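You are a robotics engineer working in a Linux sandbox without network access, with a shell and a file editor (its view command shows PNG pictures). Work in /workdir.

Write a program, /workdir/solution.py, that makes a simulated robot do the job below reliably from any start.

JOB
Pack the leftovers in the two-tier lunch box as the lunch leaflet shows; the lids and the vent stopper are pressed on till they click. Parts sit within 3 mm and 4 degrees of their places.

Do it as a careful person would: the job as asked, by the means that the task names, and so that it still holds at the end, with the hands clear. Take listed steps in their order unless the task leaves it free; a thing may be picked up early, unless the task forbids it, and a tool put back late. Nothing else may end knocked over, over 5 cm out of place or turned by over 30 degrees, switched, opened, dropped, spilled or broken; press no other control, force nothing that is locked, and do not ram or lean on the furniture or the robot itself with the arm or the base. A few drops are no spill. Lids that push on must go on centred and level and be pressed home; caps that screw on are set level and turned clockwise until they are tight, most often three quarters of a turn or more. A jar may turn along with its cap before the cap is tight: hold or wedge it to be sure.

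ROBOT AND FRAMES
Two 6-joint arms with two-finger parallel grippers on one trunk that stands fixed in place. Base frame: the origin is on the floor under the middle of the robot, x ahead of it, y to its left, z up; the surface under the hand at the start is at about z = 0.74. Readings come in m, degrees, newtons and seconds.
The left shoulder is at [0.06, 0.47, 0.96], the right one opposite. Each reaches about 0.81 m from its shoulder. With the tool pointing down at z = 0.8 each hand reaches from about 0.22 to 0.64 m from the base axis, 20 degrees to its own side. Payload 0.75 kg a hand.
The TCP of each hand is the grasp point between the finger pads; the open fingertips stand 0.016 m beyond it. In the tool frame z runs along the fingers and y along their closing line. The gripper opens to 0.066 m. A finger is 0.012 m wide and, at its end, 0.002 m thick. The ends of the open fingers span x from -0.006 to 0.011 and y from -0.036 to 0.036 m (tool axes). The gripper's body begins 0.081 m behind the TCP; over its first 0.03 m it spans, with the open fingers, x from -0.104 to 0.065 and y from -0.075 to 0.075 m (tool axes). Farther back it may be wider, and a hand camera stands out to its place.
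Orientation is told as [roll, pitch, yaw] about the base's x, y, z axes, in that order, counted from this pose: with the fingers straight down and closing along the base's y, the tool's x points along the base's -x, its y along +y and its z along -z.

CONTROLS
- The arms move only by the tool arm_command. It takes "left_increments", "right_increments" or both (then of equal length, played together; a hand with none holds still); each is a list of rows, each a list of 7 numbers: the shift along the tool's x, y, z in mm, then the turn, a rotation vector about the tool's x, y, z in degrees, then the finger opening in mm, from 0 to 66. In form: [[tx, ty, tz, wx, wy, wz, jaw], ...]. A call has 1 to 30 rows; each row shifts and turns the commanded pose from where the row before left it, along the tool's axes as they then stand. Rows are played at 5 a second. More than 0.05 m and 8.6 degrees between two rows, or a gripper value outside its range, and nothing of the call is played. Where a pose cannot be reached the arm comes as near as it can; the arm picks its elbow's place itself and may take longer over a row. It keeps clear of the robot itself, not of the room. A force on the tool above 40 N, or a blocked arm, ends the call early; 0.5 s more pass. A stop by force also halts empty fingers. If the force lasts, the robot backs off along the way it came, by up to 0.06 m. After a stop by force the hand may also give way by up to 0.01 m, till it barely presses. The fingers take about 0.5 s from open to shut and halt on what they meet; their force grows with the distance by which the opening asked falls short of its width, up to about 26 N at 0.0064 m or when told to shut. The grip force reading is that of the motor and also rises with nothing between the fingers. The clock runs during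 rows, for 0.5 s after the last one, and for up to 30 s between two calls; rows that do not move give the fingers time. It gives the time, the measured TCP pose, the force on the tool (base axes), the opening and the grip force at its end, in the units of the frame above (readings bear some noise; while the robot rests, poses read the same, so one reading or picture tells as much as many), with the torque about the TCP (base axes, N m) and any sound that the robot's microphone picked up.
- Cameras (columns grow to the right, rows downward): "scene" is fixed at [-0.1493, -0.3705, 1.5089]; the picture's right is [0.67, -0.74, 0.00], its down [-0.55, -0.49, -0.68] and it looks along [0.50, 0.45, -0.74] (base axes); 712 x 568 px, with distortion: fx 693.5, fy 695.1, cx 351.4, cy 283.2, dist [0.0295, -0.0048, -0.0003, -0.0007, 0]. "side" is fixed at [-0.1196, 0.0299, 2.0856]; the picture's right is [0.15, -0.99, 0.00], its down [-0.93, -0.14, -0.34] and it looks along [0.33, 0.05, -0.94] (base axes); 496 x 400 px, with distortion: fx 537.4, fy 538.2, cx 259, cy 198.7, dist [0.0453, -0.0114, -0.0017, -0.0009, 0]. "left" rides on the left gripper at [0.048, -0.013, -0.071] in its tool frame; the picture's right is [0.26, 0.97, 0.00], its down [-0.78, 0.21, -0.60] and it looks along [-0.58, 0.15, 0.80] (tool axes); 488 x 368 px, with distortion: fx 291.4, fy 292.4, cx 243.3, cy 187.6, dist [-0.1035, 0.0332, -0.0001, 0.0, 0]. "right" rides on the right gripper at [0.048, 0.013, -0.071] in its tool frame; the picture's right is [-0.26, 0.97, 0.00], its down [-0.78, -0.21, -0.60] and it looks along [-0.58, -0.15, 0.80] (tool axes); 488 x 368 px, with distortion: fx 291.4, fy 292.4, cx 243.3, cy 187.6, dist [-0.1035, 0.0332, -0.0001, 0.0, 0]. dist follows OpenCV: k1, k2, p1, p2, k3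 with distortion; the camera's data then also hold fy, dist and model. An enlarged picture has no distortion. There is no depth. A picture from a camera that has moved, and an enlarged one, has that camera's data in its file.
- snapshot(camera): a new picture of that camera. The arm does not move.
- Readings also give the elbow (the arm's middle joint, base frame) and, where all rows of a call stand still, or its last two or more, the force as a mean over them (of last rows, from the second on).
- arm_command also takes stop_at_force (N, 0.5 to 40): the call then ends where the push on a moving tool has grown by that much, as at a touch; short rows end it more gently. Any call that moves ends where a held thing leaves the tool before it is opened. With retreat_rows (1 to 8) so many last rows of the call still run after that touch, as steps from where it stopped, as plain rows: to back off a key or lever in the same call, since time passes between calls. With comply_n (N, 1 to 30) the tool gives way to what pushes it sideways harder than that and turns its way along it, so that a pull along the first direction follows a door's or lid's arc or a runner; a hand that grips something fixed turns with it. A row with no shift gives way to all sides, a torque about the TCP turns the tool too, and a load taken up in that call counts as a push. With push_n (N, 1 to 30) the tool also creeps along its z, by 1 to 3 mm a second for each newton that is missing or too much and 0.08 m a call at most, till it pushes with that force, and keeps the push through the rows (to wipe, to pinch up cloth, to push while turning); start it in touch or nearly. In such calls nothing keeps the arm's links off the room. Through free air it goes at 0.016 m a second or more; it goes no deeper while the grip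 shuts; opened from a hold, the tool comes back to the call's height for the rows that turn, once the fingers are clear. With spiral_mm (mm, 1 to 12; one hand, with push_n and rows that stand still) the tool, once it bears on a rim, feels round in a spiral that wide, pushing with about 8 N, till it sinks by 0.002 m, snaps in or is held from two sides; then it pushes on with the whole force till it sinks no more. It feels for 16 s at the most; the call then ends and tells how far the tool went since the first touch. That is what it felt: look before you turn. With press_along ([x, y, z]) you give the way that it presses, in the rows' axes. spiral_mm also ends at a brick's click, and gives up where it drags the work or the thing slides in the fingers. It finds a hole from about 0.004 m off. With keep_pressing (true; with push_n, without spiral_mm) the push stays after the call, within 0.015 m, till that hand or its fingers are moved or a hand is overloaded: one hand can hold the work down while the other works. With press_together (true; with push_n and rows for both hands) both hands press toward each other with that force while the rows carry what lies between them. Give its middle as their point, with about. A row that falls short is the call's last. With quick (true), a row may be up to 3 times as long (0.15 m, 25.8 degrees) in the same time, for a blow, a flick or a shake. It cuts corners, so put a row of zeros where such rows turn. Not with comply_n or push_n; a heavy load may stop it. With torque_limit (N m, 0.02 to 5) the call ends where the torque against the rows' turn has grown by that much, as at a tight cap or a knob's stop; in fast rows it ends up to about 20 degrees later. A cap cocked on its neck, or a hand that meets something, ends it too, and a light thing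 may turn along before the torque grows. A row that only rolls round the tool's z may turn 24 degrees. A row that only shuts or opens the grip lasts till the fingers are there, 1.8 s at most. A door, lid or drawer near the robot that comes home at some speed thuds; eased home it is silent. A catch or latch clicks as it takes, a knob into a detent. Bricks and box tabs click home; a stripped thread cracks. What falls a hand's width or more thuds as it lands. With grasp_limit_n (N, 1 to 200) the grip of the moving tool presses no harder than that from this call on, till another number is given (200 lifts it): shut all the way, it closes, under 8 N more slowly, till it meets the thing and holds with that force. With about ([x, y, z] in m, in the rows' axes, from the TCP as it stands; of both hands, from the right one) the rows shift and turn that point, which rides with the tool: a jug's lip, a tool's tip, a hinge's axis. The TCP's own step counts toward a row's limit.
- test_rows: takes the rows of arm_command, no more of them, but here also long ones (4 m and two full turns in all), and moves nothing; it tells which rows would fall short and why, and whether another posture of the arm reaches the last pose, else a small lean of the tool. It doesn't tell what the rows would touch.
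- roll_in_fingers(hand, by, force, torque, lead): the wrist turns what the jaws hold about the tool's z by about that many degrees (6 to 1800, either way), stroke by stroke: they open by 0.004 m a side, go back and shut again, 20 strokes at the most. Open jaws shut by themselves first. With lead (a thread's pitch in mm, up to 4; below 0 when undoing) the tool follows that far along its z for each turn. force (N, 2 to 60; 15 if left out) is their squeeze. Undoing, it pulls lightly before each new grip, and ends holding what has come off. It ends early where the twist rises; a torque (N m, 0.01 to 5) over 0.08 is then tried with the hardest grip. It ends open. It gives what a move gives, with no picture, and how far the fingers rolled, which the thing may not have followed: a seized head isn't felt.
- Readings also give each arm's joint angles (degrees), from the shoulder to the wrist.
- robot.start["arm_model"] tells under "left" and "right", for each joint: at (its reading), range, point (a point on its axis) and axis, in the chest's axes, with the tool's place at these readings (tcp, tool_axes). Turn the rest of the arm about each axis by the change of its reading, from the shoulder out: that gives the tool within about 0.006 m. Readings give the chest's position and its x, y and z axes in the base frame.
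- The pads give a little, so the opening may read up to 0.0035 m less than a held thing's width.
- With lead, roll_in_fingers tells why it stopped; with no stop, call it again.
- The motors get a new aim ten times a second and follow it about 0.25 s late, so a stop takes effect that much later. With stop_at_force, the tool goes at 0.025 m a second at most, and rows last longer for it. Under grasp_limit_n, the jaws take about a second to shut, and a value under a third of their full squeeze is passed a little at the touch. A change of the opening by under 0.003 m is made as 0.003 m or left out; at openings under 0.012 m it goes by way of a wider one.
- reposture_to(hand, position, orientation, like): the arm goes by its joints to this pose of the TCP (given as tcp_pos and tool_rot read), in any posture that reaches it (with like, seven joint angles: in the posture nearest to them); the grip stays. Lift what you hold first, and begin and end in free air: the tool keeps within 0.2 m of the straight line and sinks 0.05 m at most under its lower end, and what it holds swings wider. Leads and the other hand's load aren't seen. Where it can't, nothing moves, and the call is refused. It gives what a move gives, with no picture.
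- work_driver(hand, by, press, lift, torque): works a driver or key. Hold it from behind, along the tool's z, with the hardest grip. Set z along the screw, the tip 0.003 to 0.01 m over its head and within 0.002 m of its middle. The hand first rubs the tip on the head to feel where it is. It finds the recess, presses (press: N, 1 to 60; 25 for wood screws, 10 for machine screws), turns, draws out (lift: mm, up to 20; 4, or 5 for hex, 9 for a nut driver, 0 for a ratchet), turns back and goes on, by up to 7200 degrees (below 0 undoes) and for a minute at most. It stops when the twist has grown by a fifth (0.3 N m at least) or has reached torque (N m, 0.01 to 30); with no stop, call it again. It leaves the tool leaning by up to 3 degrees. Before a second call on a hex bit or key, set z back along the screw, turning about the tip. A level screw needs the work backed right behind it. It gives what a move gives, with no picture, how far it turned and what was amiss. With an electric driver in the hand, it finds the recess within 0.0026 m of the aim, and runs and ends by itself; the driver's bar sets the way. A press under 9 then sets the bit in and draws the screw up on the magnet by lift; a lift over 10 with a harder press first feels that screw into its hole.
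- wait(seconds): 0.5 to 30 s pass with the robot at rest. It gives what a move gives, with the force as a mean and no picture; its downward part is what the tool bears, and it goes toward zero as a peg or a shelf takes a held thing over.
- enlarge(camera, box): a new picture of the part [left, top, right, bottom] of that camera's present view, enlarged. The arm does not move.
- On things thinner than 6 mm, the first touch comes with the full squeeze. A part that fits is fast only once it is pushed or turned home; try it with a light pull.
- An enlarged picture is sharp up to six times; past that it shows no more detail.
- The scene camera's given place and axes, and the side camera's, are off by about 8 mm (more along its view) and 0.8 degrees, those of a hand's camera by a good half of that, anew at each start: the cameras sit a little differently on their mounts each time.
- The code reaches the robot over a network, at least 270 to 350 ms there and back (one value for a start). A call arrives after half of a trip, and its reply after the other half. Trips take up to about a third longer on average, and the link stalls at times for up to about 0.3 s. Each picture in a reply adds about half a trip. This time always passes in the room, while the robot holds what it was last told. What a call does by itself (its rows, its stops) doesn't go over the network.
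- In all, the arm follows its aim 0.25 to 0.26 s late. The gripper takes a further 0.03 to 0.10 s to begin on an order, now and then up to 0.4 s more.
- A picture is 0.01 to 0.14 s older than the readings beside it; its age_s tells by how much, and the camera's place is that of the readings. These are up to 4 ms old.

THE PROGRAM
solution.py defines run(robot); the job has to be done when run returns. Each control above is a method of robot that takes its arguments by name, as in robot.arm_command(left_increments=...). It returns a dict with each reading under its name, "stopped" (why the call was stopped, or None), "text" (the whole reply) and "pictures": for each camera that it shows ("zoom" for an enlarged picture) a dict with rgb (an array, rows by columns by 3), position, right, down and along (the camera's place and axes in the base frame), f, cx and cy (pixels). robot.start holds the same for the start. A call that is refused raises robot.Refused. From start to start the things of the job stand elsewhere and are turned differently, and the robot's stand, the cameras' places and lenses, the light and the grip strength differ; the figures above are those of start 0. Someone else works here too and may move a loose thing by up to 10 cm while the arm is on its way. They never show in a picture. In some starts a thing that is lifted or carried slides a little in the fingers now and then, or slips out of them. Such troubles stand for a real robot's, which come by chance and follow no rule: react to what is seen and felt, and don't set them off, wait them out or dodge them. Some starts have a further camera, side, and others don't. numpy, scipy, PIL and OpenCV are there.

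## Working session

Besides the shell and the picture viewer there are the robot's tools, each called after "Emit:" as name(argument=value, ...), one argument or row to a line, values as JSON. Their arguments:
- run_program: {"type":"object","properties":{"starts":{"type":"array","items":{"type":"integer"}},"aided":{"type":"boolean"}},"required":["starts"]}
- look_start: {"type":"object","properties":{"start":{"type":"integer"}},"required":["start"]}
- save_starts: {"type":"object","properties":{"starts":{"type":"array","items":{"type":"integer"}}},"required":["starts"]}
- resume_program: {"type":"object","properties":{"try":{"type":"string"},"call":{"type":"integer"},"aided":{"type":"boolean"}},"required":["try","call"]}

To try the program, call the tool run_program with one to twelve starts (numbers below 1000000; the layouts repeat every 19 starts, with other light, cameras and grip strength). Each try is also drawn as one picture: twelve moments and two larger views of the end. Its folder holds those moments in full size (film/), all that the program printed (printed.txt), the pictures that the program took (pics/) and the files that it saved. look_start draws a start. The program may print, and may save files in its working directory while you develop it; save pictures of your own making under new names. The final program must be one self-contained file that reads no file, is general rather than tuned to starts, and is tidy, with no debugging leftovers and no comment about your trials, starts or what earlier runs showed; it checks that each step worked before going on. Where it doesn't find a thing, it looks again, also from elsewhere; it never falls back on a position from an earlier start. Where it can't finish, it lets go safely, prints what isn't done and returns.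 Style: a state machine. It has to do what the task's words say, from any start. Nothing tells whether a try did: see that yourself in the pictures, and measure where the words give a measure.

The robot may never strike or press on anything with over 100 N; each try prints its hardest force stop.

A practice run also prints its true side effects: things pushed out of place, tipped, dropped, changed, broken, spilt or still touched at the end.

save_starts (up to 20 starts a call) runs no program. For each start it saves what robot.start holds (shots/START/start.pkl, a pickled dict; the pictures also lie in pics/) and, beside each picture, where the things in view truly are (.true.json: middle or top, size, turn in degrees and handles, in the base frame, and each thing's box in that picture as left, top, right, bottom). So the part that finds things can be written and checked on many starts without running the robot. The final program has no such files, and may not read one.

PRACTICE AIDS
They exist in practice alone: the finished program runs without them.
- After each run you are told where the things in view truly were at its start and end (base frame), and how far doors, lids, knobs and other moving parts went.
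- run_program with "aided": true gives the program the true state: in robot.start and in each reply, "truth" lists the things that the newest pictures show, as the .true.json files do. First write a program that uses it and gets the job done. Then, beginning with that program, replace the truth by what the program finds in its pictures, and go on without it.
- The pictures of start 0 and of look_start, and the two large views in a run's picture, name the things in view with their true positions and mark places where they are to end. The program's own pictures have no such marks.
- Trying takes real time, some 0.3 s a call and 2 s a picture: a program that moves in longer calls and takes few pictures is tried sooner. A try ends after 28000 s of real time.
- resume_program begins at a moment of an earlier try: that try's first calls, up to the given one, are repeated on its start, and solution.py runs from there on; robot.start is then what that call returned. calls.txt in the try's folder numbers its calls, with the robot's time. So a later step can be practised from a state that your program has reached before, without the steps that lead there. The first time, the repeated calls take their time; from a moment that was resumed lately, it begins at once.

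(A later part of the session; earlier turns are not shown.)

```bash
cd /workdir && cat src/20_arm.py src/60_planning.py
```

```text
# ---------------------------------------------------------------- arms

WIDE_OPEN = 66 * MM


class Interrupted(Exception):
    """A move of an arm ended before its last row."""

    def __init__(self, arm, reason):
        super().__init__(reason)
        self.arm = arm


class OutOfReach(Exception):
    """The arm cannot follow a line."""


class Arm:
    """One arm: its kinematics, the errors of its readings and the play of its joints.

    Poses are true poses in the base frame, that is, corrected by the calibration.
    """

    JOINTS = [0, 1, 3, 4, 5, 6]
    LINK_MASSES = (0.8, 0.3, 0.4, 0.15, 0.6)
    LEVERS = np.array([0.5, 0.5, 0.35, 0.2, 0.2, 0.06])
    # A joint rests at its command less the sag, give or take the play. Both grow with its load (per N m).
    SAG = np.radians([[0.0, -1.39, -0.34, 0.0, 0.0, 0.0], [0.0, -0.175, -0.11, -0.5, -0.5, 0.0]])
    PLAY = np.radians([[0.12, 1.12, 0.46, 0.16, 0.27, 0.16], [0.0, 0.095, 0.06, 0.0, 0.0, 0.0]])
    STIFFNESS = np.array([3.0, 3.1, 6.5, 1.2, 1.5, 1.0]) / DEG  # N m per radian by which a joint is led
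    WRIST, SPAN = 0.2, 0.597  # from the wrist to the TCP, and from the shoulder to the wrist at most
    # Spread of the calibration: joint zeros, sag per N m, camera shift, camera turn.
    ERROR_SPREAD = np.r_[[2.5 * DEG] * 6, 0.15 * DEG, 0.2 * DEG, 1.0 * DEG, 1.0 * DEG,
                         3 * MM, 3 * MM, 8 * MM, [0.5 * DEG] * 3]
    LOCAL_SPREAD = np.r_[0.2, 0.2, 0.25, 0.35, 0.35, 0.35, np.zeros(10)] * DEG

    def __init__(self, robot, side):
        self.robot, self.side = robot, side
        start = robot.start
        model = start["arm_model"][side]
        chest = np.array(start["chest position"])
        self.zero = np.radians(model["at"])[self.JOINTS]
        self.limits = np.radians(model["range"])[self.JOINTS]
        self.limits[4, 0] = 5 * DEG  # the wrist is not to flip
        self.points = np.array(model["point"])[self.JOINTS] + chest
        axes = np.array(model["axis"])[self.JOINTS]
        self.axes = axes / np.linalg.norm(axes, axis=1)[:, None]
        self.home = pose(np.array(model["tcp"]) + chest, nearest_rotation(np.array(model["tool_axes"]).T))
        self.shoulder = self.points[1]
        self.error, self.expected, self.spread = np.zeros(16), np.zeros(16), self.ERROR_SPREAD.copy()
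        # What each joint has lately needed beyond its usual lead, moving down (row 0) and up (row 1).
        self.trim = np.zeros((2, 6))
        self.jaw, self.clicked = WIDE_OPEN, False
        self.balance = np.ones(3, np.float32)
        self.take(start)
        self.mount = inverse(self.read) @ camera_pose(start["pictures"][side])
        self.command = self.read
        self.outward = np.sign(self.shoulder[1])
        self.surveyed = self.error
        self.load, self.held = None, None  # the thing in the fingers, and its pose in the tool frame

    # -- kinematics

    def chain(self, q):
        """Tool pose, and a point and the direction of each joint's axis."""
        frame = np.eye(4)
        points, axes = np.empty((6, 3)), np.empty((6, 3))
        for i in range(6):
            points[i] = apply(frame, self.points[i])
            axes[i] = frame[:3, :3] @ self.axes[i]
            spin = turn(self.axes[i] * (q[i] - self.zero[i]))
            frame = frame @ pose(self.points[i] - spin @ self.points[i], spin)
        return frame @ self.home, points, axes

    def jacobian(self, q):
        tool, points, axes = self.chain(q)
        return tool, np.vstack([np.cross(axes, tool[:3, 3] - points).T, axes.T])

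    def solve(self, target, seed):
        """Joint angles near seed for a tool pose, or None where there are none."""
        q = np.array(seed, float)
        for _ in range(40):
            tool, jacobian = self.jacobian(q)
            miss = difference(tool, target)
            if np.abs(miss).max() < 1e-6:
                return q
            step = np.linalg.solve(jacobian.T @ jacobian + 1e-7 * np.eye(6), jacobian.T @ miss)
            q += step * min(1.0, 0.4 / np.abs(step).max())
        return None

    def gravity(self, q):
        """Torque of the arm's weight on the shoulder, elbow, forearm and wrist."""
        tool, points, axes = self.chain(q)
        centres = np.vstack([(points[1:5] + points[2:6]) / 2, apply(tool, (-0.01, 0, -0.11))])
        weights = -9.81 * np.outer(self.LINK_MASSES, UP)
        torque = [np.cross(centres[j - 1:] - points[j], weights[j - 1:]).sum(0) @ axes[j] for j in range(1, 5)]
        return np.array(torque) - (7.0, 3.3, 0.0, 0.0)

    @staticmethod
    def joint_error(error, gravity):
        return error[:6] + np.r_[0.0, error[6:10] * gravity, 0.0]

    def true_tool(self, q):
        return self.chain(q + self.joint_error(self.error, self.gravity(q)))[0]

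    def true_camera(self, q, gravity, error):
        return self.chain(q + self.joint_error(error, gravity))[0] @ self.mount @ small_pose(error[10:])

    def camera_levers(self, q, gravity):
        """How the camera shifts and turns with each part of the calibration."""
        camera, points, axes = self.chain(q + self.joint_error(self.error, gravity))
        camera = camera @ self.mount @ small_pose(self.error[10:])
        joints = np.vstack([np.cross(axes, camera[:3, 3] - points).T, axes.T])
        return np.hstack([joints, joints[:, 1:5] * gravity, np.kron(np.eye(2), camera[:3, :3])])

    def joints_for(self, target, seed):
        """Readings at which the tool truly has the pose target, or None."""
        q = self.solve(target, seed)
        return None if q is None else q - self.joint_error(self.error, self.gravity(q))

    def take(self, reply):
        side = self.side
        self.read = pose(reply[side + "_tcp_pos"], tool_rotation(*np.radians(reply[side + "_tool_rot"])[::-1]))
        angles = np.radians(reply[side + "_joint angles"])[self.JOINTS]
        solved = self.solve(self.read, angles)
        self.q = solved if solved is not None and np.abs(solved - angles).max() < 2 * DEG else angles
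        self.gap = reply[side + "_finger_gap"]
        self.force = np.array(reply[side + "_ft_force"])
        self.clicked |= any(sound in str(reply.get("heard")) for sound in ("snap", "click"))

    @property
    def tool(self):
        return self.true_tool(self.q)

    @property
    def holding(self):
        width = self.load.kind.hold.width
        return max(0.3 * width, width - 8 * MM) < self.gap < width + 6 * MM

    @property
    def load_points(self):
        return apply(self.held, self.load.kind.bulk) if self.load else None

    # -- moving

    def rows_to(self, commands, jaw):
        """Rows that lead through commanded poses, and the pose in which they end."""
        rows, last = [], self.command
        for command in commands:
            step = inverse(last) @ command
            shift, spin = np.round(step[:3, 3] / MM, 1), np.round(rotvec_of(step[:3, :3]) / DEG, 2)
            rows.append([*shift.tolist(), *spin.tolist(), round(float(np.clip(jaw / MM, 0, 66)), 1)])
            last = last @ pose(shift * MM, turn(spin * DEG))
        return {self.side + "_increments": rows}, last

    def play(self, commands, **options):
        """Plays a list of commanded poses, one row each."""
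        for first in range(0, len(commands), 30):
            rows, self.command = self.rows_to(commands[first:first + 30], self.jaw)
            reply = self.robot.arm_command(**rows, **options)
            self.take(reply)
            if reply["stopped"]:
                raise Interrupted(self, reply["stopped"])

    def aim_for(self, q, sense=np.zeros(6)):
        """Commanded joints that take the arm to q, each joint coming up (1), down (-1) or resting (0)."""
        load = np.r_[0.0, self.gravity(q), 0.0]
        sag, play = self.SAG[0] + self.SAG[1] * load, self.PLAY[0] + self.PLAY[1] * load
        return q + sag + sense * play + np.select([sense < 0, sense > 0], self.trim, self.trim.mean(0))

    def follow(self, path, still=0.15 * MM, **options):
        """Moves through joint readings, leading each joint across its play, and slackens at the end."""
        before, aims = self.q, []
        sense = np.zeros(6)
        for q in path:
            moving = np.abs(q - before) * self.LEVERS > still
            sense = np.where(moving, np.sign(q - before), sense)
            before = np.where(moving, q, before)
            aims.append(self.aim_for(q, sense))
        aims += [aims[-1], aims[-1], self.aim_for(path[-1])]
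        commands, last = [], self.command
        for aim in aims:
            command = self.chain(aim)[0]
            gap = difference(last, command)
            parts = int(max(norm(gap[:3]) / 0.048, norm(gap[3:]) / (8.3 * DEG))) + 1
            commands += [blend(last, command, (i + 1) / parts) for i in range(parts)]
            last = command
        self.play(commands, **options)
        led = np.array([sense < 0, sense > 0])
        self.trim = np.clip(self.trim + 0.4 * led * (path[-1] - self.q), -0.35 * DEG, 0.35 * DEG)

    def within_limits(self, q):
        """Whether joint readings keep off the ends of their ranges, or come no nearer to them than they are now."""
        low, high = (self.limits + np.multiply((3, -3), DEG)).T
        return bool(np.all((q > np.minimum(low, self.q - DEG)) & (q < np.maximum(high, self.q + DEG))))

    def within_reach(self, target):
        """A pose, drawn in toward the shoulder if it lies too far out."""
        wrist = apply(target, -self.WRIST * UP) - self.shoulder
        share = np.sqrt(max(self.SPAN ** 2 - wrist[2] ** 2, 0.01)) / norm(wrist[:2])
        return shifted(target, min(0.0, share - 1) * wrist * (1, 1, 0))

    def stretch(self, start, target, q, step):
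        """Joint readings along a straight line, or None where the arm cannot follow it."""
        gap = difference(start, target)
        count = int(max(norm(gap[:3]) / step, norm(gap[3:]) / (7.5 * DEG))) + 1
        path = []
        for share in np.arange(1, count + 1) / count:
            q = self.joints_for(self.within_reach(blend(start, target, share)), q)
            if q is None or not self.within_limits(q):
                return None
            path.append(q)
        return path

    def line(self, targets, step):
        """Joint readings through targets; turns the long way round where the wrist needs it."""
        path, here = [self.q], self.tool
        for target in targets:
            part = self.stretch(here, target, path[-1], step)
            if part is None:
                middle = blend(here, target, 0.5)
                middle[:3, :3] = turn(UP * np.pi) @ middle[:3, :3]
                first = self.stretch(here, middle, path[-1], step)
                second = first and self.stretch(middle, target, first[-1], step)
                if not second:
                    raise OutOfReach()
                part = first + second
            path += part
            here = target
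        if norm((path[-1] - path[-2]) * self.LEVERS) > 8 * MM:
            path.insert(-1, 0.25 * path[-2] + 0.75 * path[-1])
        return path[1:]

    def allows(self, path, opening):
        """Whether the robot says that the arm gets to the end of a path."""
        path = path[::-(len(path) // 8 + 1)][::-1]
        rows, _ = self.rows_to([self.chain(self.aim_for(q))[0] for q in path], opening)
        return f"{len(path)} (row" not in self.robot.test_rows(**rows)["text"]

    def move(self, *targets, step=30 * MM, **options):
        self.trim *= 0.6
        self.follow(self.line(targets, step), **options)

    def settle(self, target, tolerance=0.6 * MM, tries=5):
        """Corrects what friction has left of the error; returns the rest of it."""
        goal = self.joints_for(target, self.q)
        for attempt in range(tries + 1):
            miss = difference(self.tool, target)
            size = max(norm(miss[:2]), 0.7 * abs(miss[2]), 0.06 * norm(miss[3:]))
            if size < tolerance * (1 + 0.15 * attempt) or attempt == tries:
                return size
            self.follow([goal], still=0.6 * tolerance)

    def push(self, q, forces):
        """Presses straight down from the posture q with one force after the other, by leading each joint."""
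        lead = -self.jacobian(q)[1][2] / self.STIFFNESS
        self.play([self.chain(self.aim_for(q) + lead * force)[0] for force in forces])

    def reposture(self, target):
        """Moves by the joints; this also makes the commanded pose known again."""
        q = self.joints_for(target, self.q)
        command = self.chain(self.aim_for(q))[0]
        position, angles = np.round(command[:3, 3], 4), np.round(angles_of(command[:3, :3]), 1)
        self.take(self.robot.reposture_to(hand=self.side, position=position.tolist(), orientation=angles.tolist(),
                                          like=np.insert(q / DEG, 2, 0.0).tolist()))
        self.command = pose(position, tool_rotation(*np.radians(angles)[::-1]))

    def regain(self, rise):
        """Goes straight up after a move that was cut short, and takes up the commanded pose again."""
        self.command = self.read
        self.play([raised(self.read, rise * share) for share in np.arange(1, 7) / 6])
        self.reposture(self.tool)

    def fingers(self, opening, rows=2, **options):
        self.jaw = opening
        self.play([self.command] * rows, **options)


def camera_pose(picture):
    axes = np.column_stack([picture["right"], picture["down"], picture["along"]])
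    return pose(picture["position"], nearest_rotation(axes))


# ---------------------------------------------------------------- planning

RELEASE = 3.5 * MM  # the fingers let go with this much play
HOVER_ROOM = 14 * MM
NEAR_BODY = 0.31
RELAY_COST, BARE_TABLE_COST = 3.0, 3.0
SIGHT = np.array([0.0, -0.27, 1.0])  # a line of sight, in the camera's axes, that passes well clear of the fingers


def backed(tool, distance):
    """A tool pose, drawn back along the fingers."""
    return tool @ pose(-distance * UP)


def tool_pose(x, y, z, yaw, pitch):
    return pose((x, y, z), tool_rotation(yaw * DEG, pitch * DEG))


def parking(arm):
    return tool_pose(0.30, 0.42 * arm.outward, 1.0, -35 * arm.outward, 5)


def release_opening(hold):
    return max(hold.width + RELEASE, 13 * MM)


class Leg:
    """One carry by one arm: the thing, taken as its twin, is set down at place.

    The last leg ends at the thing's goal. A short one only shifts it there from close by.
    """

    def __init__(self, arm, twin, grip, opening, place, cost):
        self.arm, self.twin, self.grip, self.opening, self.place, self.cost = arm, twin, grip, opening, place, cost
        self.last, self.short = True, False


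class Planner:
    """Chooses arms, grips and ways."""

    def __init__(self, scene, arms):
        self.scene, self.arms = scene, arms
        # After a setback the costs are shaken by whim, so that another grip or view gets its turn.
        self.whim, self.dice = 0.0, np.random.default_rng(0)

    def room(self, tools, gap, ignore=(), load=None):
        """Least distance from the hand, and the points of its load, to the things, for each tool pose."""
        points, radii = hand_points(gap)
        if load is not None:
            points, radii = np.vstack([points, load]), np.r_[radii, np.zeros(len(load))]
        world = points @ np.swapaxes(tools[..., :3, :3], -1, -2) + tools[..., None, :3, 3]
        return (self.scene.clearance(world, ignore, 19 * MM) - radii).min(-1)

    def make_way(self, arm):
        """Parks the other arm."""
        for other in self.arms:
            if other is not arm and norm((other.tool - parking(other))[:3, 3]) > 60 * MM:
                other.follow(self.way(other, parking(other)))

    def reaches(self, arm, target, opening):
        """Whether an arm can come down to a pose, also by the robot's own word where its body is near."""
        try:
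            path = arm.line([raised(target, 80 * MM), target], 60 * MM)
        except OutOfReach:
            return False
        if target[0, 3] > NEAR_BODY:
            return True
        self.make_way(arm)
        return arm.allows(path, opening)

    def awkwardness(self, arm, tools, gap, ignore):
        """A cost for each tool pose, which is infinite where the arm cannot work from it."""
        lean = np.arccos(np.clip(-tools[..., 2, 2], -1, 1))
        wrist = tools[..., :3, 3] - arm.WRIST * tools[..., :3, 2] - arm.shoulder
        reach = np.maximum(np.linalg.norm(wrist, axis=-1), np.linalg.norm(wrist + 60 * MM * UP, axis=-1))
        roll = wrap(np.arctan2(-tools[..., 0, 1], tools[..., 1, 1]) - np.arctan2(wrist[..., 1], wrist[..., 0]))
        cost = (lean / (20 * DEG)) ** 2 + (np.maximum(reach - 0.555, 0) / 0.025) ** 2 + (roll / (170 * DEG)) ** 4
        cost += self.whim * self.dice.random(cost.shape)
        cost[(lean > 55 * DEG) | (reach > arm.SPAN - 4 * MM) | (np.abs(roll) > 160 * DEG)] = np.inf
        possible = np.isfinite(cost)
        if possible.any():
            lifted = tools[possible] + (pose(25 * MM * UP) - np.eye(4))
            room = np.min([self.room(at, gap, ignore) for at in (tools[possible], backed(tools[possible], 50 * MM), lifted)], 0)
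            cost[possible] += np.where(room > 0.3 * MM, (np.maximum(5 * MM - room, 0) / (2.5 * MM)) ** 2, np.inf)
        return cost

    def options(self, arm, kind, where, gap, ignore):
        """Tool poses and their costs for a thing at a pose, by grip and twin."""
        tools = where @ np.array(kind.twins)[None] @ np.array(kind.hold.grips)[:, None]
        return tools, self.awkwardness(arm, tools, gap, ignore)

    def picks(self, arm, kind, where, ignore):
        """Like options, with a wide or else a narrow opening, which is returned too."""
        wide, narrow = min(WIDE_OPEN, kind.hold.width + 14 * MM), release_opening(kind.hold) + 2 * MM
        tools, costs = self.options(arm, kind, where, wide, ignore)
        tight = self.options(arm, kind, where, narrow, ignore)[1] + 1.5
        costs[np.isinf(tight)] = np.inf  # the fingers would close on something else
        return tools, np.minimum(costs, tight), np.where(costs <= tight, wide, narrow)

    def places(self, arm, kind, where, ignore):
        opening = release_opening(kind.hold)
        tools, costs = self.options(arm, kind, where, opening, ignore)
        return tools, costs, np.full(costs.shape, opening)

    def best_leg(self, arm, kind, picks, places, bound=np.inf):
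        """The cheapest pair of a pick and a place with the same grip, or None if none costs less than bound."""
        while True:
            totals = picks[1].min(1) + places[1].min(1)
            grip = totals.argmin()
            if totals[grip] >= bound:
                return None
            pick, place = (grip, picks[1][grip].argmin()), (grip, places[1][grip].argmin())
            if not self.reaches(arm, picks[0][pick], picks[2][pick]):
                picks[1][pick] = np.inf
            elif not self.reaches(arm, places[0][place], places[2][place]):
                places[1][place] = np.inf
            else:
                return Leg(arm, kind.twins[pick[1]], kind.hold.grips[grip], picks[2][pick],
                           places[0][place] @ inverse(kind.hold.grips[grip]), totals[grip])

    def spots(self, thing, arms, goal, count=2):
        """Free places, well apart, where a thing can be left for some arms; best on the tray or the mat."""
        scene, kind = self.scene, thing.kind
        known = np.vstack([other.points[:, :2] for other in scene.things if other.kind not in (DECK, LEAFLET)])
        border = cv2.convexHull(known.astype(np.float32))
        grid = product(*(np.arange(low, high, 15 * MM) for low, high in zip(known.min(0), known.max(0))))
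        ranked = []
        for x, y in grid:
            reach = max(norm(arm.shoulder[:2] - (x, y)) for arm in arms)
            if reach < 0.68 and cv2.pointPolygonTest(border, (x, y), True) > kind.size[0] / 2:
                basin = scene.under((x, y, 1.0), thing)
                if basin is None or basin.kind in FIXTURES:
                    cost = max(reach, 0.52) + 0.05 * norm(thing.middle[:2] - (x, y))
                    ranked.append((cost, x, y, scene.ground((x, y, 1.0), thing)))
        ranked.sort()
        outline = kind.footprint + 5 * MM * UP
        found = []
        for yaw in yaw_of(goal) + np.arange(0, kind.period or 0.1, np.pi / 4):
            wheres = np.array([flat_pose(x, y, z, yaw) for _, x, y, z in ranked]).reshape(-1, 4, 4)
            points = outline @ wheres[:, :3, :3].transpose(0, 2, 1) + wheres[:, None, :3, 3]
            wheres = wheres[scene.free(points, thing)]
            bare = wheres[:, 2, 3] < TABLE_Z + MM
            for group in (wheres[~bare], wheres[bare]):
                for _ in range(count):
                    found += list(group[:1])
                    group = group[np.linalg.norm((group - group[:1])[:, :2, 3], axis=1) > 40 * MM]
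        return found

    def plan(self, thing, goal):
        """The next leg that takes a thing toward its goal, or None."""
        kind, ignore = thing.kind, [thing]
        picks = {arm: self.picks(arm, kind, thing.pose, ignore) for arm in self.arms}
        places = {arm: self.places(arm, kind, goal, ignore) for arm in self.arms}
        upright = tilt_of(thing.pose) < 30 * DEG
        legs = [self.best_leg(arm, kind, picks[arm], places[arm]) for arm in self.arms if upright]
        best = min(filter(None, legs), key=lambda leg: leg.cost, default=None)
        for first, second in product(self.arms, repeat=2):
            least = picks[first][1].min() + places[second][1].min() + RELAY_COST
            for spot in self.spots(thing, (first, second), goal) if least < (best.cost if best else np.inf) else ():
                toll = RELAY_COST + BARE_TABLE_COST * (spot[2, 3] < TABLE_Z + MM)
                bound = (best.cost if best else np.inf) - toll
                if least - RELAY_COST >= bound:
                    continue
                onward = self.best_leg(second, kind, self.picks(second, kind, spot, ignore), places[second],
                                       bound - picks[first][1].min())
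                leg = onward and self.best_leg(first, kind, picks[first], self.places(first, kind, spot, ignore),
                                               bound - onward.cost)
                if leg:
                    best, leg.last = leg, False
                    leg.cost += onward.cost + toll
        return best

    def touch(self, thing):
        """The best arm to press a thing home, and the tool's pose in the thing's frame."""
        kind, choices = thing.kind, []
        grips = (np.array(kind.twins)[None] @ np.array(kind.press.grips)[:, None]).reshape(-1, 4, 4)
        for arm in self.arms:
            costs = self.awkwardness(arm, thing.pose @ grips, kind.press.gap, self.scene.all_of(kind))
            choices += [(cost, arm, grip) for cost, grip in zip(costs, grips) if cost < np.inf]
        for _, arm, grip in sorted(choices, key=lambda choice: choice[0]):
            if self.reaches(arm, thing.pose @ grip, kind.press.gap):
                return arm, grip
        raise OutOfReach()

    def vantages(self, point, distance):
        """Up to three arms and tool poses for looking down on a point: from above first, then from other sides."""
        arm = min(self.arms, key=lambda arm: norm(arm.shoulder - point))
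        tools = np.array([pose(rotation=tool_rotation(yaw * DEG, pitch * DEG))
                          for yaw in range(-180, 180, 15) for pitch in range(-30, 25, 6)])
        cameras = tools @ arm.mount
        sights = cameras[:, :3, :3] @ SIGHT / norm(SIGHT)
        tools[:, :3, 3] = point - distance * sights - cameras[:, :3, 3]
        costs, slants = self.awkwardness(arm, tools, WIDE_OPEN, ()), np.arccos(-sights[:, 2])
        yaws = np.array([yaw_of(tool) for tool in tools])
        for usual_slant in (15 * DEG, 45 * DEG, 45 * DEG):
            ranked = np.argsort(costs + (slants / usual_slant) ** 2)[:np.isfinite(costs).sum()]
            best = next((index for index in ranked if self.reaches(arm, tools[index], WIDE_OPEN)), None)
            if best is None:
                return
            yield arm, tools[best]
            costs[(np.abs(wrap(yaws - yaws[best])) < 70 * DEG) | (sights @ sights[best] > np.cos(15 * DEG))] = np.inf

    def hover(self, tool, gap, load):
        """The lowest pose straight above a tool pose from which on the hand and its load stay well clear."""
        return self.first_clear([raised(tool, height) for height in np.arange(0, 160, 2) * MM], gap, load)

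    def stand_off(self, tool):
        """Likewise along the fingers, for the empty hand at any opening."""
        return self.first_clear([backed(tool, back) for back in np.arange(24, 160, 4) * MM], WIDE_OPEN, TIP[None])

    def afar(self, tool, load):
        """A pose well back from a tool pose, for a first view of the place."""
        tools = np.array([backed(tool, 110 * MM), backed(tool, 70 * MM), raised(tool, 60 * MM)])
        return tools[np.minimum(self.room(tools, WIDE_OPEN, load=load), 9 * MM).argmax()]

    def first_clear(self, tools, gap, load):
        near = self.room(np.array(tools), gap, self.scene.all_of(DECK, LEAFLET), load) < HOVER_ROOM
        return tools[min(len(tools) - 1, np.flatnonzero(near).max(initial=-1) + 1)]

    def way(self, arm, target):
        """Joint readings that take the hand and its load over all things to a pose."""
        load = arm.load_points
        points = np.vstack([hand_points(WIDE_OPEN)[0], *([load] if arm.load else [])])
        skyline = max(thing.points[:, 2].max() for thing in self.scene.things if thing.kind not in FIXTURES)
        ways = []
        for inward, lift in product((0.0, 0.1, -0.08), (22 * MM, 60 * MM)):
            ends = [raised(end, max(0.0, skyline + lift - apply(end, points)[:, 2].min())) for end in (arm.tool, target)]
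            corners = [ends[0], *(shifted(end, (-inward, 0, 0)) for end in ends if inward), ends[1]]
            try:
                rise, whole = len(arm.line(corners[:1], 35 * MM)), arm.line([*corners, target], 35 * MM)
                across = whole[max(0, rise - 2):len(arm.line(corners, 35 * MM))]
            except OutOfReach:
                continue
            room = self.room(np.array([arm.true_tool(q) for q in across]), WIDE_OPEN, load=load).min()
            if room > 8 * MM:
                return whole
            ways.append((room, whole))
        room, whole = max(ways, key=lambda way: way[0], default=(-1.0, None))
        if room < 0:
            raise OutOfReach()
        return whole
```

```bash
cd /workdir && cat src/70_eyes.py && sed -n 1,270p src/80_job.py
```

```text
# ---------------------------------------------------------------- looking from close by

WHOLE, ROUND_SIGHT = (0.0, 0.0, 1.0, 1.0), (0.25, 0.03, 0.75, 0.53)  # parts of a hand camera's picture


class Eyes:
    """Takes series of pictures with a hand camera, and keeps the scene and the arm's calibration true to them."""

    def __init__(self, robot, scene):
        self.robot, self.scene = robot, scene
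        self.arm, self.views, self.beliefs = None, [], []

    def picture(self, arm, part=WHOLE):
        height, width = self.robot.start["pictures"][arm.side]["rgb"].shape[:2]
        box = np.multiply(part, (width, height, width, height)).round().astype(int).tolist()
        return self.robot.enlarge(camera=arm.side, box=box)["pictures"]["zoom"]

    def begin(self, arm, doubts, error=None):
        """Starts a series in one posture of the arm, whose error may be known. Some things may be off by a doubt."""
        arm.error = arm.expected = arm.surveyed if error is None else error
        arm.spread = arm.LOCAL_SPREAD * (1.0 if error is None else 0.4)
        self.arm, self.views = arm, []
        packed = [thing for thing in self.scene.packed() if thing not in doubts]
        self.beliefs = [Belief([thing], doubts.get(thing, leeway(0.7, 0.3, 0.7)))
                        for thing in self.scene.things if thing not in packed and thing.kind not in FIXTURES]
        if packed:
            self.beliefs.append(Belief(packed, leeway(1.5, 0.1, 0.7)))

    def look(self, part=WHOLE):
        view = View(self.arm, self.picture(self.arm, part), self.scene.things)
        view.hide_fingers()
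        if self.arm.load:
            self.fit_load(view)
        self.views.append(view)
        things = [thing for thing in self.scene.in_the_open() if thing.kind not in FIXTURES]
        for reach in (14, 7, 4, 3):
            sightings = [Sighting(view, thing, reach) for view in self.views for thing in things]
            things = list(dict.fromkeys(s.thing for s in sightings if s.visible))
            clear = [s for s in sightings if s.visible > 8 and len(s.points) > 0.4 * s.visible]
            adjust(clear, self.beliefs, [self.arm], max(1.0, reach / 3), 2)

    def fit_load(self, view):
        """Finds how the thing in the fingers sits, and hides it in the view. Returns the agreement."""
        arm, thing = view.arm, view.arm.load
        tool, sway = arm.true_tool(view.q), thing.kind.hold.sway
        thing.pose = tool @ arm.held
        spread = np.r_[1.2 * MM, 0.4 * MM, 2.5 * MM, sway, sway, DEG if thing.kind.period else 0.0]
        view.things = ()
        result = fit(thing, [view], spread, (20, 10, 5, 4), tool @ pose(TIP / 2))
        view.things = self.scene.things
        arm.held = inverse(tool) @ thing.pose
        for body in thing.kind.bodies:
            local = apply(inverse(view.camera) @ thing.pose, body)
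            view.cover(view.pixels(np.c_[local[:, :2], np.maximum(local[:, 2], 0.01)]), 3)
        return result

    def misses(self, thing):
        """Whether the newest view shows that a thing is not where it should be, or that it fits better close by.

        The box is judged together with what is in it.
        """
        view, group = self.views[-1], [thing]
        if thing.packed and thing.kind in (LOWER_TIER, *COVERS):
            group = [member for member in self.scene.in_the_open() if member.packed]
        quality, seen = agreement([Sighting(view, member, 3) for member in group])
        if seen < 0.15 or quality < 0.45:
            return seen >= 0.15
        quality = max(quality, agreement([Sighting(view, thing, 3)])[0])
        if quality > 0.85:
            return False
        foot = np.r_[thing.middle[:2], thing.points[:, 2].min()]
        with self.scene.without(group):
            rivals = self.scene.locate(thing.kind, [view], foot, 60 * MM)
        return any(other > quality + 0.15 and norm((rival.middle - thing.middle)[:2]) > 6 * MM for other, rival in rivals)


# ---------------------------------------------------------------- the job

class Step:
    """One part of the leaflet: a kind of thing and its place in mm, on the box's topmost tier or on its lid.

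    The long side of the box runs along x, and row 1 is the one farther from the robot. A part that sits on
    another follows it by the share snug. Where the fingers have no room, they let it go from the height fall.
    """

    def __init__(self, kind, x, row, z, yaw=0, on=None, snug=0.0, fall=0):
        self.kind, self.x, self.row, self.z, self.yaw = kind, x * MM, row, z * MM, yaw * DEG
        self.on, self.snug, self.fall = on, snug, fall * MM


ROWS, ROW_OFFSET = (1, -1), 31 * MM
STEPS = [
    Step(DIVIDER, 0, 0, 4, 90),
    *(Step(CHICKEN, -51, row, 4) for row in ROWS),
    *(Step(SPINACH, -51, row, 26, on=CHICKEN, snug=0.5) for row in ROWS),
    *(Step(RICE, 51, row, 4) for row in ROWS),
    Step(UPPER_TIER, 0, 0, 48),
    Step(DIVIDER, 0, 0, 10, 90),
    *(Step(POT, -51, row, 10) for row in ROWS),
    *(step for row in ROWS for step in (Step(POT_LID, -51, row, 29, on=POT, snug=1.0),
                                        Step(SEALED_POT, -51, row, 10))),
    *(Step(CUP, 51, row, 10) for row in ROWS),
    *(Step(PLUM, 51, row, 14, on=CUP, snug=0.5, fall=12) for row in ROWS),
    Step(BOX_LID, 0, 0, 45),
    Step(STOPPER, 0, 0, 29),
]
GUIDED = (DIVIDER, POT_LID, STOPPER, *COVERS)  # parts that their seats hold in place

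# Tool poses from which the table is surveyed: x, y, z, yaw and pitch.
OUTLOOKS = {
    "right": [(0.38, -0.26, 1.06, 0, 20), (0.33, -0.12, 1.06, 0, 15), (0.30, -0.04, 0.98, 90, 10),
              (0.30, -0.08, 0.92, 30, 5), (0.38, -0.08, 0.97, -90, 10), (0.46, -0.20, 1.02, -165, 15),
              (0.46, -0.20, 0.96, -10, 5)],
    "left": [(0.33, 0.08, 1.04, -60, 15), (0.30, 0.03, 0.97, -90, 10), (0.34, 0.04, 0.92, -60, 0),
             (0.34, 0.20, 1.06, 0, 15), (0.45, 0.20, 1.02, -165, 15), (0.38, 0.42, 1.06, 0, 20),
             (0.38, 0.26, 0.97, 90, 10), (0.42, 0.52, 0.96, -60, 10)],
}
PATIENCE = 10  # setbacks that one step may have
NUDGES = MM * np.array([(0, 0, 0), (0, 0, 0), (0, 1.3, 0), (0, -1.3, 0), (1.3, 0, 0), (-1.3, 0, 0)])
HARDEST_PUSH = 33.0
SHORT_LIFT, IN_THE_CUP = 4 * MM, 7 * MM


class Job:
    """The state machine. Each state is a method that returns the next state."""

    def __init__(self, robot):
        self.robot, self.scene = robot, Scene()
        self.arms = [Arm(robot, "right"), Arm(robot, "left")]
        self.planner, self.eyes = Planner(self.scene, self.arms), Eyes(robot, self.scene)
        self.todo, self.doubtful, self.taken_up = list(STEPS), [], []
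        self.placed = {}  # the step of each thing that is done
        self.box, self.far_row = None, 1  # the topmost tier or lid, and the side of its far row
        self.arm, self.thing, self.leg = self.arms[0], None, None
        self.previewed = self.origin = self.last_seen = None
        self.setbacks = self.corrections = self.relays = self.jams = 0

    def run(self):
        state = self.survey
        while state:
            try:
                state = state()
            except (Interrupted, OutOfReach, self.robot.Refused) as trouble:
                self.arm = getattr(trouble, "arm", self.arm)
                state = self.setback(self.recover)

    def setback(self, remedy):
        """Counts a setback. When patience is at an end, only what puts the load down is still tried."""
        self.setbacks += 1
        self.planner.whim = 0.5 * (self.setbacks - 1)
        if self.setbacks > PATIENCE + 5:
            return self.report
        if self.setbacks > PATIENCE + 3 and self.arm.load:
            return self.let_go
        if self.setbacks > PATIENCE and remedy != self.recover:
            return self.put_back if self.arm.load else self.finish
        return remedy

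    # -- places

    @property
    def step(self):
        return self.todo[0]

    @property
    def clicked(self):
        return any(arm.clicked for arm in self.arms)

    def contents(self):
        """The loose things in the open tier."""
        return [thing for thing in self.scene.in_the_open() if thing.packed and thing.kind not in (LOWER_TIER, *GUIDED)]

    def nominal_goal(self, step):
        proud = step.kind.press.proud if step.kind.press and not self.clicked else 0.0
        return self.box.pose @ flat_pose(step.x, step.row * self.far_row * ROW_OFFSET, step.z + proud, step.yaw)

    def base(self, step):
        """The packed thing that a step's part sits on, or None."""
        return min((thing for thing in self.scene.packed() if thing.kind is step.on),
                   key=lambda thing: norm((thing.pose - self.nominal_goal(step))[:2, 3]), default=None)

    def goal(self, step=None):
        step = step or self.step
        goal, base = self.nominal_goal(step), self.base(step)
        return shifted(goal, step.snug * (base.pose - goal)[:3, 3] * (1, 1, 0)) if base else goal

    def destination(self):
        """Where the thing of the present leg is to be let go."""
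        if not self.leg.last:
            return self.leg.place
        return self.goal() @ pose(NUDGES[self.jams] + self.step.fall * UP) @ self.leg.place

    def over_destination(self):
        return self.planner.hover(self.destination() @ inverse(self.arm.held), self.arm.gap, self.arm.load_points)

    def in_place(self, thing, shift, yaw):
        """Whether a thing stands upright within so many mm and degrees of its goal.

        A plum cannot be gripped in its cup, so it counts as a part of the cup and is shifted with it.
        """
        step = self.placed.get(thing) or self.step
        if thing.kind is PLUM:
            return norm((thing.pose - self.base(step).pose)[:2, 3]) < IN_THE_CUP
        off, period = inverse(self.goal(step)) @ thing.pose, thing.kind.period
        turned = abs(wrap(yaw_of(off), period)) if period else 0.0
        away = max(norm(off[:2, 3]), norm(off[:2, 3] + self.lopsidedness(thing)[:2]))
        return away < shift * MM and turned < yaw * DEG and tilt_of(off) < 20 * DEG

    def lopsidedness(self, thing):
        """How far the plum in a cup lies off its middle, along the box's axes."""
        offsets = [(plum.pose - thing.pose)[:3, 3] * (1, 1, 0) for plum in self.scene.all_of(PLUM)]
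        return next((offset for offset in offsets if norm(offset) < IN_THE_CUP), np.zeros(3)) @ self.box.pose[:3, :3]

    # -- moves

    def travel(self, arm, target):
        self.planner.make_way(arm)
        self.arm = arm
        arm.follow(self.planner.way(arm, target))

    def close_in(self, arm, target, thing):
        """Looks from afar, then from the pose that target gives; tells whether a thing is where it should be."""
        self.travel(arm, self.planner.afar(target(), arm.load_points))
        self.eyes.look()
        if thing and self.eyes.misses(thing):
            return False
        arm.move(target())
        self.eyes.look()
        return not (thing and self.eyes.misses(thing))

    def lower(self, tool, entry):
        """Brings the tool down by stages from the height entry to just over a pose; tells whether the way was free."""
        arm, near = self.arm, 3 * MM
        entry = max(entry, near)
        arm.move(raised(tool, entry), step=10 * MM)
        arm.settle(raised(tool, entry), 0.5 * MM)
        for height in [*np.linspace(entry, near, int((entry + 8 * MM) / (11 * MM)) + 1)[1:], 0.7 * MM]:
            if height < near:
                arm.settle(raised(tool, near), 0.6 * MM, 3)
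            for _ in range(2):  # friction alone may hold the arm back once
                arm.move(raised(tool, height), step=6 * MM)
                if (arm.tool - tool)[2, 3] < height + 3.2 * MM:
                    break
            else:
                return False
        return True

    def withdraw(self):
        """Takes the fingers away from what they touched, up to where they can open wide."""
        with suppress(OutOfReach):
            self.arm.move(self.planner.stand_off(self.arm.tool), step=9 * MM)
        self.arm.fingers(WIDE_OPEN, 1, grasp_limit_n=FIRM)

    def tour(self, arm, shift=(0, 0)):
        """Views of the table from all outlooks of an arm, shifted sideways, and their pictures."""
        self.arm, views, pictures = arm, [], []
        arm.error = arm.surveyed
        for outlook in OUTLOOKS[arm.side]:
            with suppress(OutOfReach):
                arm.move(shifted(tool_pose(*outlook), (*shift, 0)), step=45 * MM)
                pictures.append(self.eyes.picture(arm))
                views.append(View(arm, pictures[-1], self.scene.things))
        arm.move(parking(arm), step=45 * MM)
        return views, pictures

    def look_round(self, kind, middle, levels):
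        """Looks at a place from three sides; returns the clearest unknown thing of a kind near it, or None."""
        vantages = list(self.planner.vantages(np.r_[middle[:2], max(levels)], 0.24 + kind.size[0] / 2))
        if not vantages:
            return None
        self.eyes.begin(vantages[0][0], {})
        for arm, tool in vantages:
            self.travel(arm, tool)
            self.eyes.look()
        finds = [find for level in levels
                 for find in self.scene.locate(kind, self.eyes.views, np.r_[middle[:2], level], 0.16, 8)]
        quality, thing = max(finds, key=lambda find: find[0], default=(0.0, None))
        return thing if quality > 0.55 else None

    def forget(self, thing):
        """Gives up the known place of a thing."""
        if thing in self.scene.things:
            self.scene.things.remove(thing)
        self.scene.missing.append(thing.kind)
        self.last_seen = thing.middle

    def lose(self, thing):
        self.forget(thing)
        return self.setback(self.search)

    # -- states: finding

    def survey(self):
        """Calibrates both arms and finds the things."""
        for self.arm in self.arms:
            self.arm.reposture(raised(parking(self.arm), 0.1))
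        views = []
        for arm in self.arms:
            own, pictures = self.tour(arm)
            arm.balance = white_balance(pictures)
            calibrate_mount(arm, pictures)
            views += own
        for view in views:
            view.hide_fingers()
        rough_calibration(views)
        self.scene.take_stock(views, DISTINCT, 0.3)
        self.scene.register(views, (20, 12, 8, 4))
        self.scene.take_stock(views, INVENTORY)
        self.scene.register(views, (5, 3, 3))
        for arm in self.arms:
            arm.surveyed = arm.error
        return self.sweep if self.scene.missing else self.choose

    def sweep(self):
        """Looks over the whole table again, from other places, for what is missing."""
        angle, views = 2.4 * self.setbacks, []
        for arm in self.arms:
            self.travel(arm, parking(arm))
            views += self.tour(arm, (0.02 * np.cos(angle) - 0.02, 0.04 * np.sin(angle)))[0]
        for view in views:
            view.hide_fingers()
        self.scene.take_stock(views, self.scene.missing)
        return self.choose

    def search(self):
        """Looks round the place where the present step's thing was last."""
        levels = [TABLE_MIDDLE[2]]
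        if norm((self.last_seen - self.box.middle)[:2]) < 0.16:
            levels.append(self.goal()[2, 3])
        thing = self.look_round(self.step.kind, self.last_seen, levels)
        if thing:
            self.scene.add_find(thing)
            self.scene.set_on_ground(thing, 7 * MM)
            self.thing, thing.inspected = thing, True
        return self.choose

    def find_box(self):
        """Looks round the place where the box was."""
        box = self.box
        with self.scene.without(self.scene.packed()):
            found = self.look_round(box.kind, box.middle, [box.pose[2, 3]])
        if found is None:
            return self.setback(self.find_box)
        yaw = yaw_of(box.pose) + wrap(yaw_of(found.pose) - yaw_of(box.pose), np.pi)
```

```bash
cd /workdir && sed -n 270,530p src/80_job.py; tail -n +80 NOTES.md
```

```text
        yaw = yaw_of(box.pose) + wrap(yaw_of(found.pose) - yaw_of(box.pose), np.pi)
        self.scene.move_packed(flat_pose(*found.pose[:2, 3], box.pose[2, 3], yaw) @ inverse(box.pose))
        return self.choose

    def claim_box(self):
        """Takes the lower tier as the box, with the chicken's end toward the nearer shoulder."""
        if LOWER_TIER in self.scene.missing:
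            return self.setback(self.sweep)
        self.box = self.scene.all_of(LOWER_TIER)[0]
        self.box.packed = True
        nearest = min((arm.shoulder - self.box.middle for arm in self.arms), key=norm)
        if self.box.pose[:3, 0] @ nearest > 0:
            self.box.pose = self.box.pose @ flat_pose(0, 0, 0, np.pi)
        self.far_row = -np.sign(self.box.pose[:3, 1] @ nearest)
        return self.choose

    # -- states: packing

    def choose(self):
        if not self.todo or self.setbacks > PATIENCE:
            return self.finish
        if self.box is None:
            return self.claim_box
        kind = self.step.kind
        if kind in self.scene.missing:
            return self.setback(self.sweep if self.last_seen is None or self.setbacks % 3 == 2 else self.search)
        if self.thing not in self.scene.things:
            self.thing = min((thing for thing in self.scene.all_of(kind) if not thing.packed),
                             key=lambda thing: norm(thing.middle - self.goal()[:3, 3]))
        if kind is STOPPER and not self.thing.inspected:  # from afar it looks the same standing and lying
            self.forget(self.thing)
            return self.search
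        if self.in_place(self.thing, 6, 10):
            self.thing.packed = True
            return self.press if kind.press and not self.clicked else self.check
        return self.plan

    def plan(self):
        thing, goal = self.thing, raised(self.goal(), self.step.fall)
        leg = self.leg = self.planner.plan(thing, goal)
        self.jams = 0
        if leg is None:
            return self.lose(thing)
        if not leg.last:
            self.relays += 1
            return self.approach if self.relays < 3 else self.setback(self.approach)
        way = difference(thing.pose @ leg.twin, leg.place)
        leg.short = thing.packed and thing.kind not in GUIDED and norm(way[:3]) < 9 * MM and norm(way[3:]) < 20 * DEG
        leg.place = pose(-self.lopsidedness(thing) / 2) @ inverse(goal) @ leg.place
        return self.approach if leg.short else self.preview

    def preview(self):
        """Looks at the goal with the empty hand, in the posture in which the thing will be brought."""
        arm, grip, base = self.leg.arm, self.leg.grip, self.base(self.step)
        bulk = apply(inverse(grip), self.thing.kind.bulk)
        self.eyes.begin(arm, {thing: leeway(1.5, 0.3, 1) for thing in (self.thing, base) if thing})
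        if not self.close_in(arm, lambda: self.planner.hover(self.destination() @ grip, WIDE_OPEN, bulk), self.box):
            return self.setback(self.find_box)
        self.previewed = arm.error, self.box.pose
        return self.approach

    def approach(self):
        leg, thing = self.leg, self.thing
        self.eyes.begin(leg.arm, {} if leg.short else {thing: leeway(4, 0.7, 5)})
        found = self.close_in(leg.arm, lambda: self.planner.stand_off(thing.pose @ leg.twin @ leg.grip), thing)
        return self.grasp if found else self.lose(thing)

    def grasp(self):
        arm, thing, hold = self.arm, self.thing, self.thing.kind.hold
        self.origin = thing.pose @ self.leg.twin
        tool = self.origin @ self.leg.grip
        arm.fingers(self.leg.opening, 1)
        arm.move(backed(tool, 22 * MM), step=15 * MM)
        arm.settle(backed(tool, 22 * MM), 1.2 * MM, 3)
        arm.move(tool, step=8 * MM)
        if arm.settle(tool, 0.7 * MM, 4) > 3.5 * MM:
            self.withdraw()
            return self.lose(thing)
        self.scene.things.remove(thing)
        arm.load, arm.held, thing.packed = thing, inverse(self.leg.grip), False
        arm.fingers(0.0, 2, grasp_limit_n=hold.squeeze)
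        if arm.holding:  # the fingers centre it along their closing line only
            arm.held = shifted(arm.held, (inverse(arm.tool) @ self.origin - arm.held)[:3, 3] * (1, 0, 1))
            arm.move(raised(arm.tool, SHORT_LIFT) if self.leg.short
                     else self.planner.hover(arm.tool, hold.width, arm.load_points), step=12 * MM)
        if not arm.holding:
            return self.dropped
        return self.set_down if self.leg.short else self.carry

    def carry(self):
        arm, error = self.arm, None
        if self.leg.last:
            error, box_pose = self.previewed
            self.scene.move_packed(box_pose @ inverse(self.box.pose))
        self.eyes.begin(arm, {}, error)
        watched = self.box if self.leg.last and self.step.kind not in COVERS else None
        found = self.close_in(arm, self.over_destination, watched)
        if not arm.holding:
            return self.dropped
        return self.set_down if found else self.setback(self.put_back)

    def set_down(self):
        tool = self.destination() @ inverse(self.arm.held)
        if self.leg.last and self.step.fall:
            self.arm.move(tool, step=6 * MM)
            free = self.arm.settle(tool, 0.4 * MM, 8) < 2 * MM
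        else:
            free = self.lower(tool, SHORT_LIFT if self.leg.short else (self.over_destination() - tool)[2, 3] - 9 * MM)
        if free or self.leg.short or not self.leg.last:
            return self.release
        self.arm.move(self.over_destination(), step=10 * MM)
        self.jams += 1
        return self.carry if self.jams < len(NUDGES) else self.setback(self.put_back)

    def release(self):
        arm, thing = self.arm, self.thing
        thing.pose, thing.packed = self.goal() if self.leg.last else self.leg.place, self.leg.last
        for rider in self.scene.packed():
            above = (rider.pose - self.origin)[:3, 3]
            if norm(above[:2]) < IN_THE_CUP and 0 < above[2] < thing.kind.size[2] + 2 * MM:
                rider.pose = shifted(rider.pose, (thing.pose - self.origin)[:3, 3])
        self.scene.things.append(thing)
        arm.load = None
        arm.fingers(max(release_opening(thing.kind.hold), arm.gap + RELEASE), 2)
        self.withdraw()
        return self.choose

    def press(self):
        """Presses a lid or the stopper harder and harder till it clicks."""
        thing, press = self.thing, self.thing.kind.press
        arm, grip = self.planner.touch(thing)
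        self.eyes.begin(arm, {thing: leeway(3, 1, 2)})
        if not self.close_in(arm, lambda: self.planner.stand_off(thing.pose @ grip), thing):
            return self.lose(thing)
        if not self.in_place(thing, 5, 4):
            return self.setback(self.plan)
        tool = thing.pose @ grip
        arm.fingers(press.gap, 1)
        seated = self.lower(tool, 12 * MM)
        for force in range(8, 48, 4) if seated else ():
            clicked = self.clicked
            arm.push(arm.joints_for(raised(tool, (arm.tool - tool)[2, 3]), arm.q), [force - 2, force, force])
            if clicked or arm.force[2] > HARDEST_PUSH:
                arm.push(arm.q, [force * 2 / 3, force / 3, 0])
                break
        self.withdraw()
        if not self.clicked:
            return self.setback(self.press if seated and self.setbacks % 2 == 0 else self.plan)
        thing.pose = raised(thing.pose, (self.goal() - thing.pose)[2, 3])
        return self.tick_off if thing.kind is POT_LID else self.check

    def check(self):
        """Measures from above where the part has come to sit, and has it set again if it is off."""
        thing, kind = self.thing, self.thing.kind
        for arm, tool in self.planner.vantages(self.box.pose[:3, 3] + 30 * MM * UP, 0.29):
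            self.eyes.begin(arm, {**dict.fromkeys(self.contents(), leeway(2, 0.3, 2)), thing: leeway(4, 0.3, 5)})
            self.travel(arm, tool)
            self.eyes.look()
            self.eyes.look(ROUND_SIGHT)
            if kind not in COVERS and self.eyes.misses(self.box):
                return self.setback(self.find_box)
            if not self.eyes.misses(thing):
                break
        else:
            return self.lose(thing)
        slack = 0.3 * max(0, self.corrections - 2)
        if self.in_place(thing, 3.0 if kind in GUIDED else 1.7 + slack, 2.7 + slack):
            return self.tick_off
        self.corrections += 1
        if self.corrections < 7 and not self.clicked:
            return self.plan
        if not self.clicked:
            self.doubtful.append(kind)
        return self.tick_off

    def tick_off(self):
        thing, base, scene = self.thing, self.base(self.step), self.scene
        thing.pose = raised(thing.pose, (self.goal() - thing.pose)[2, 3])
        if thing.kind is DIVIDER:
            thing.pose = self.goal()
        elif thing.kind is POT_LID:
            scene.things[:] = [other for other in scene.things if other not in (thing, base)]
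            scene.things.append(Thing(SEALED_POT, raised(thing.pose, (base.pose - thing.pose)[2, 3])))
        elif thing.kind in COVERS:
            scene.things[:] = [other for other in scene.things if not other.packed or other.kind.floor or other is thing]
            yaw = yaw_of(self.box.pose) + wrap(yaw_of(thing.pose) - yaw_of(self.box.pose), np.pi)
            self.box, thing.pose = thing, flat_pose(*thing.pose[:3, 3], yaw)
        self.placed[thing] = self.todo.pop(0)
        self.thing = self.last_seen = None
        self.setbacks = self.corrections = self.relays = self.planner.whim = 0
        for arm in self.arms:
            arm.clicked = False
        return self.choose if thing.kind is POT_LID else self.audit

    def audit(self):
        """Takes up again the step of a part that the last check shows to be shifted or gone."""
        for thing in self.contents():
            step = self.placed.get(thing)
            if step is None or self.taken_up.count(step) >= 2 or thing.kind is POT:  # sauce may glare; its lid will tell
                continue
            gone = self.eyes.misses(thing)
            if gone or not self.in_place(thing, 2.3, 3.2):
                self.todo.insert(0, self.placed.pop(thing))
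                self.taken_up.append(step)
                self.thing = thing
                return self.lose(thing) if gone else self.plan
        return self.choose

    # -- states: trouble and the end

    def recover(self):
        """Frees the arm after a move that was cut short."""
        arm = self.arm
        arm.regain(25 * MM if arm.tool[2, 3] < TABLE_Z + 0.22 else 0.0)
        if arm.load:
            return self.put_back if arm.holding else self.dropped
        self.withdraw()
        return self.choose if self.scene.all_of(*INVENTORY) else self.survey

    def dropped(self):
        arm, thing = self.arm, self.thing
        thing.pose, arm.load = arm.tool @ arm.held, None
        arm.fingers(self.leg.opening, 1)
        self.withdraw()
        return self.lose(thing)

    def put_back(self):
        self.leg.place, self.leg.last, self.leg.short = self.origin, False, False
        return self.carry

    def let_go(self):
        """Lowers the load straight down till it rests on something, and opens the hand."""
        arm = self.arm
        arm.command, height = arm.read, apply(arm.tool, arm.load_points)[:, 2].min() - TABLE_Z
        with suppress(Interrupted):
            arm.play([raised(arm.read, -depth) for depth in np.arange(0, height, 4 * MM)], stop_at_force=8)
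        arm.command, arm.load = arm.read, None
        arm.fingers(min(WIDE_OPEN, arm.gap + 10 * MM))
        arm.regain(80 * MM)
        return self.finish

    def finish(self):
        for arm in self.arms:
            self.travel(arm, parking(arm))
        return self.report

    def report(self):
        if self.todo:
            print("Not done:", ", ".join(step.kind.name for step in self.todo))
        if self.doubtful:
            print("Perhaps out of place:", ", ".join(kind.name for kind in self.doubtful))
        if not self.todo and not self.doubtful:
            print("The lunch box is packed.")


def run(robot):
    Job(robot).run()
```

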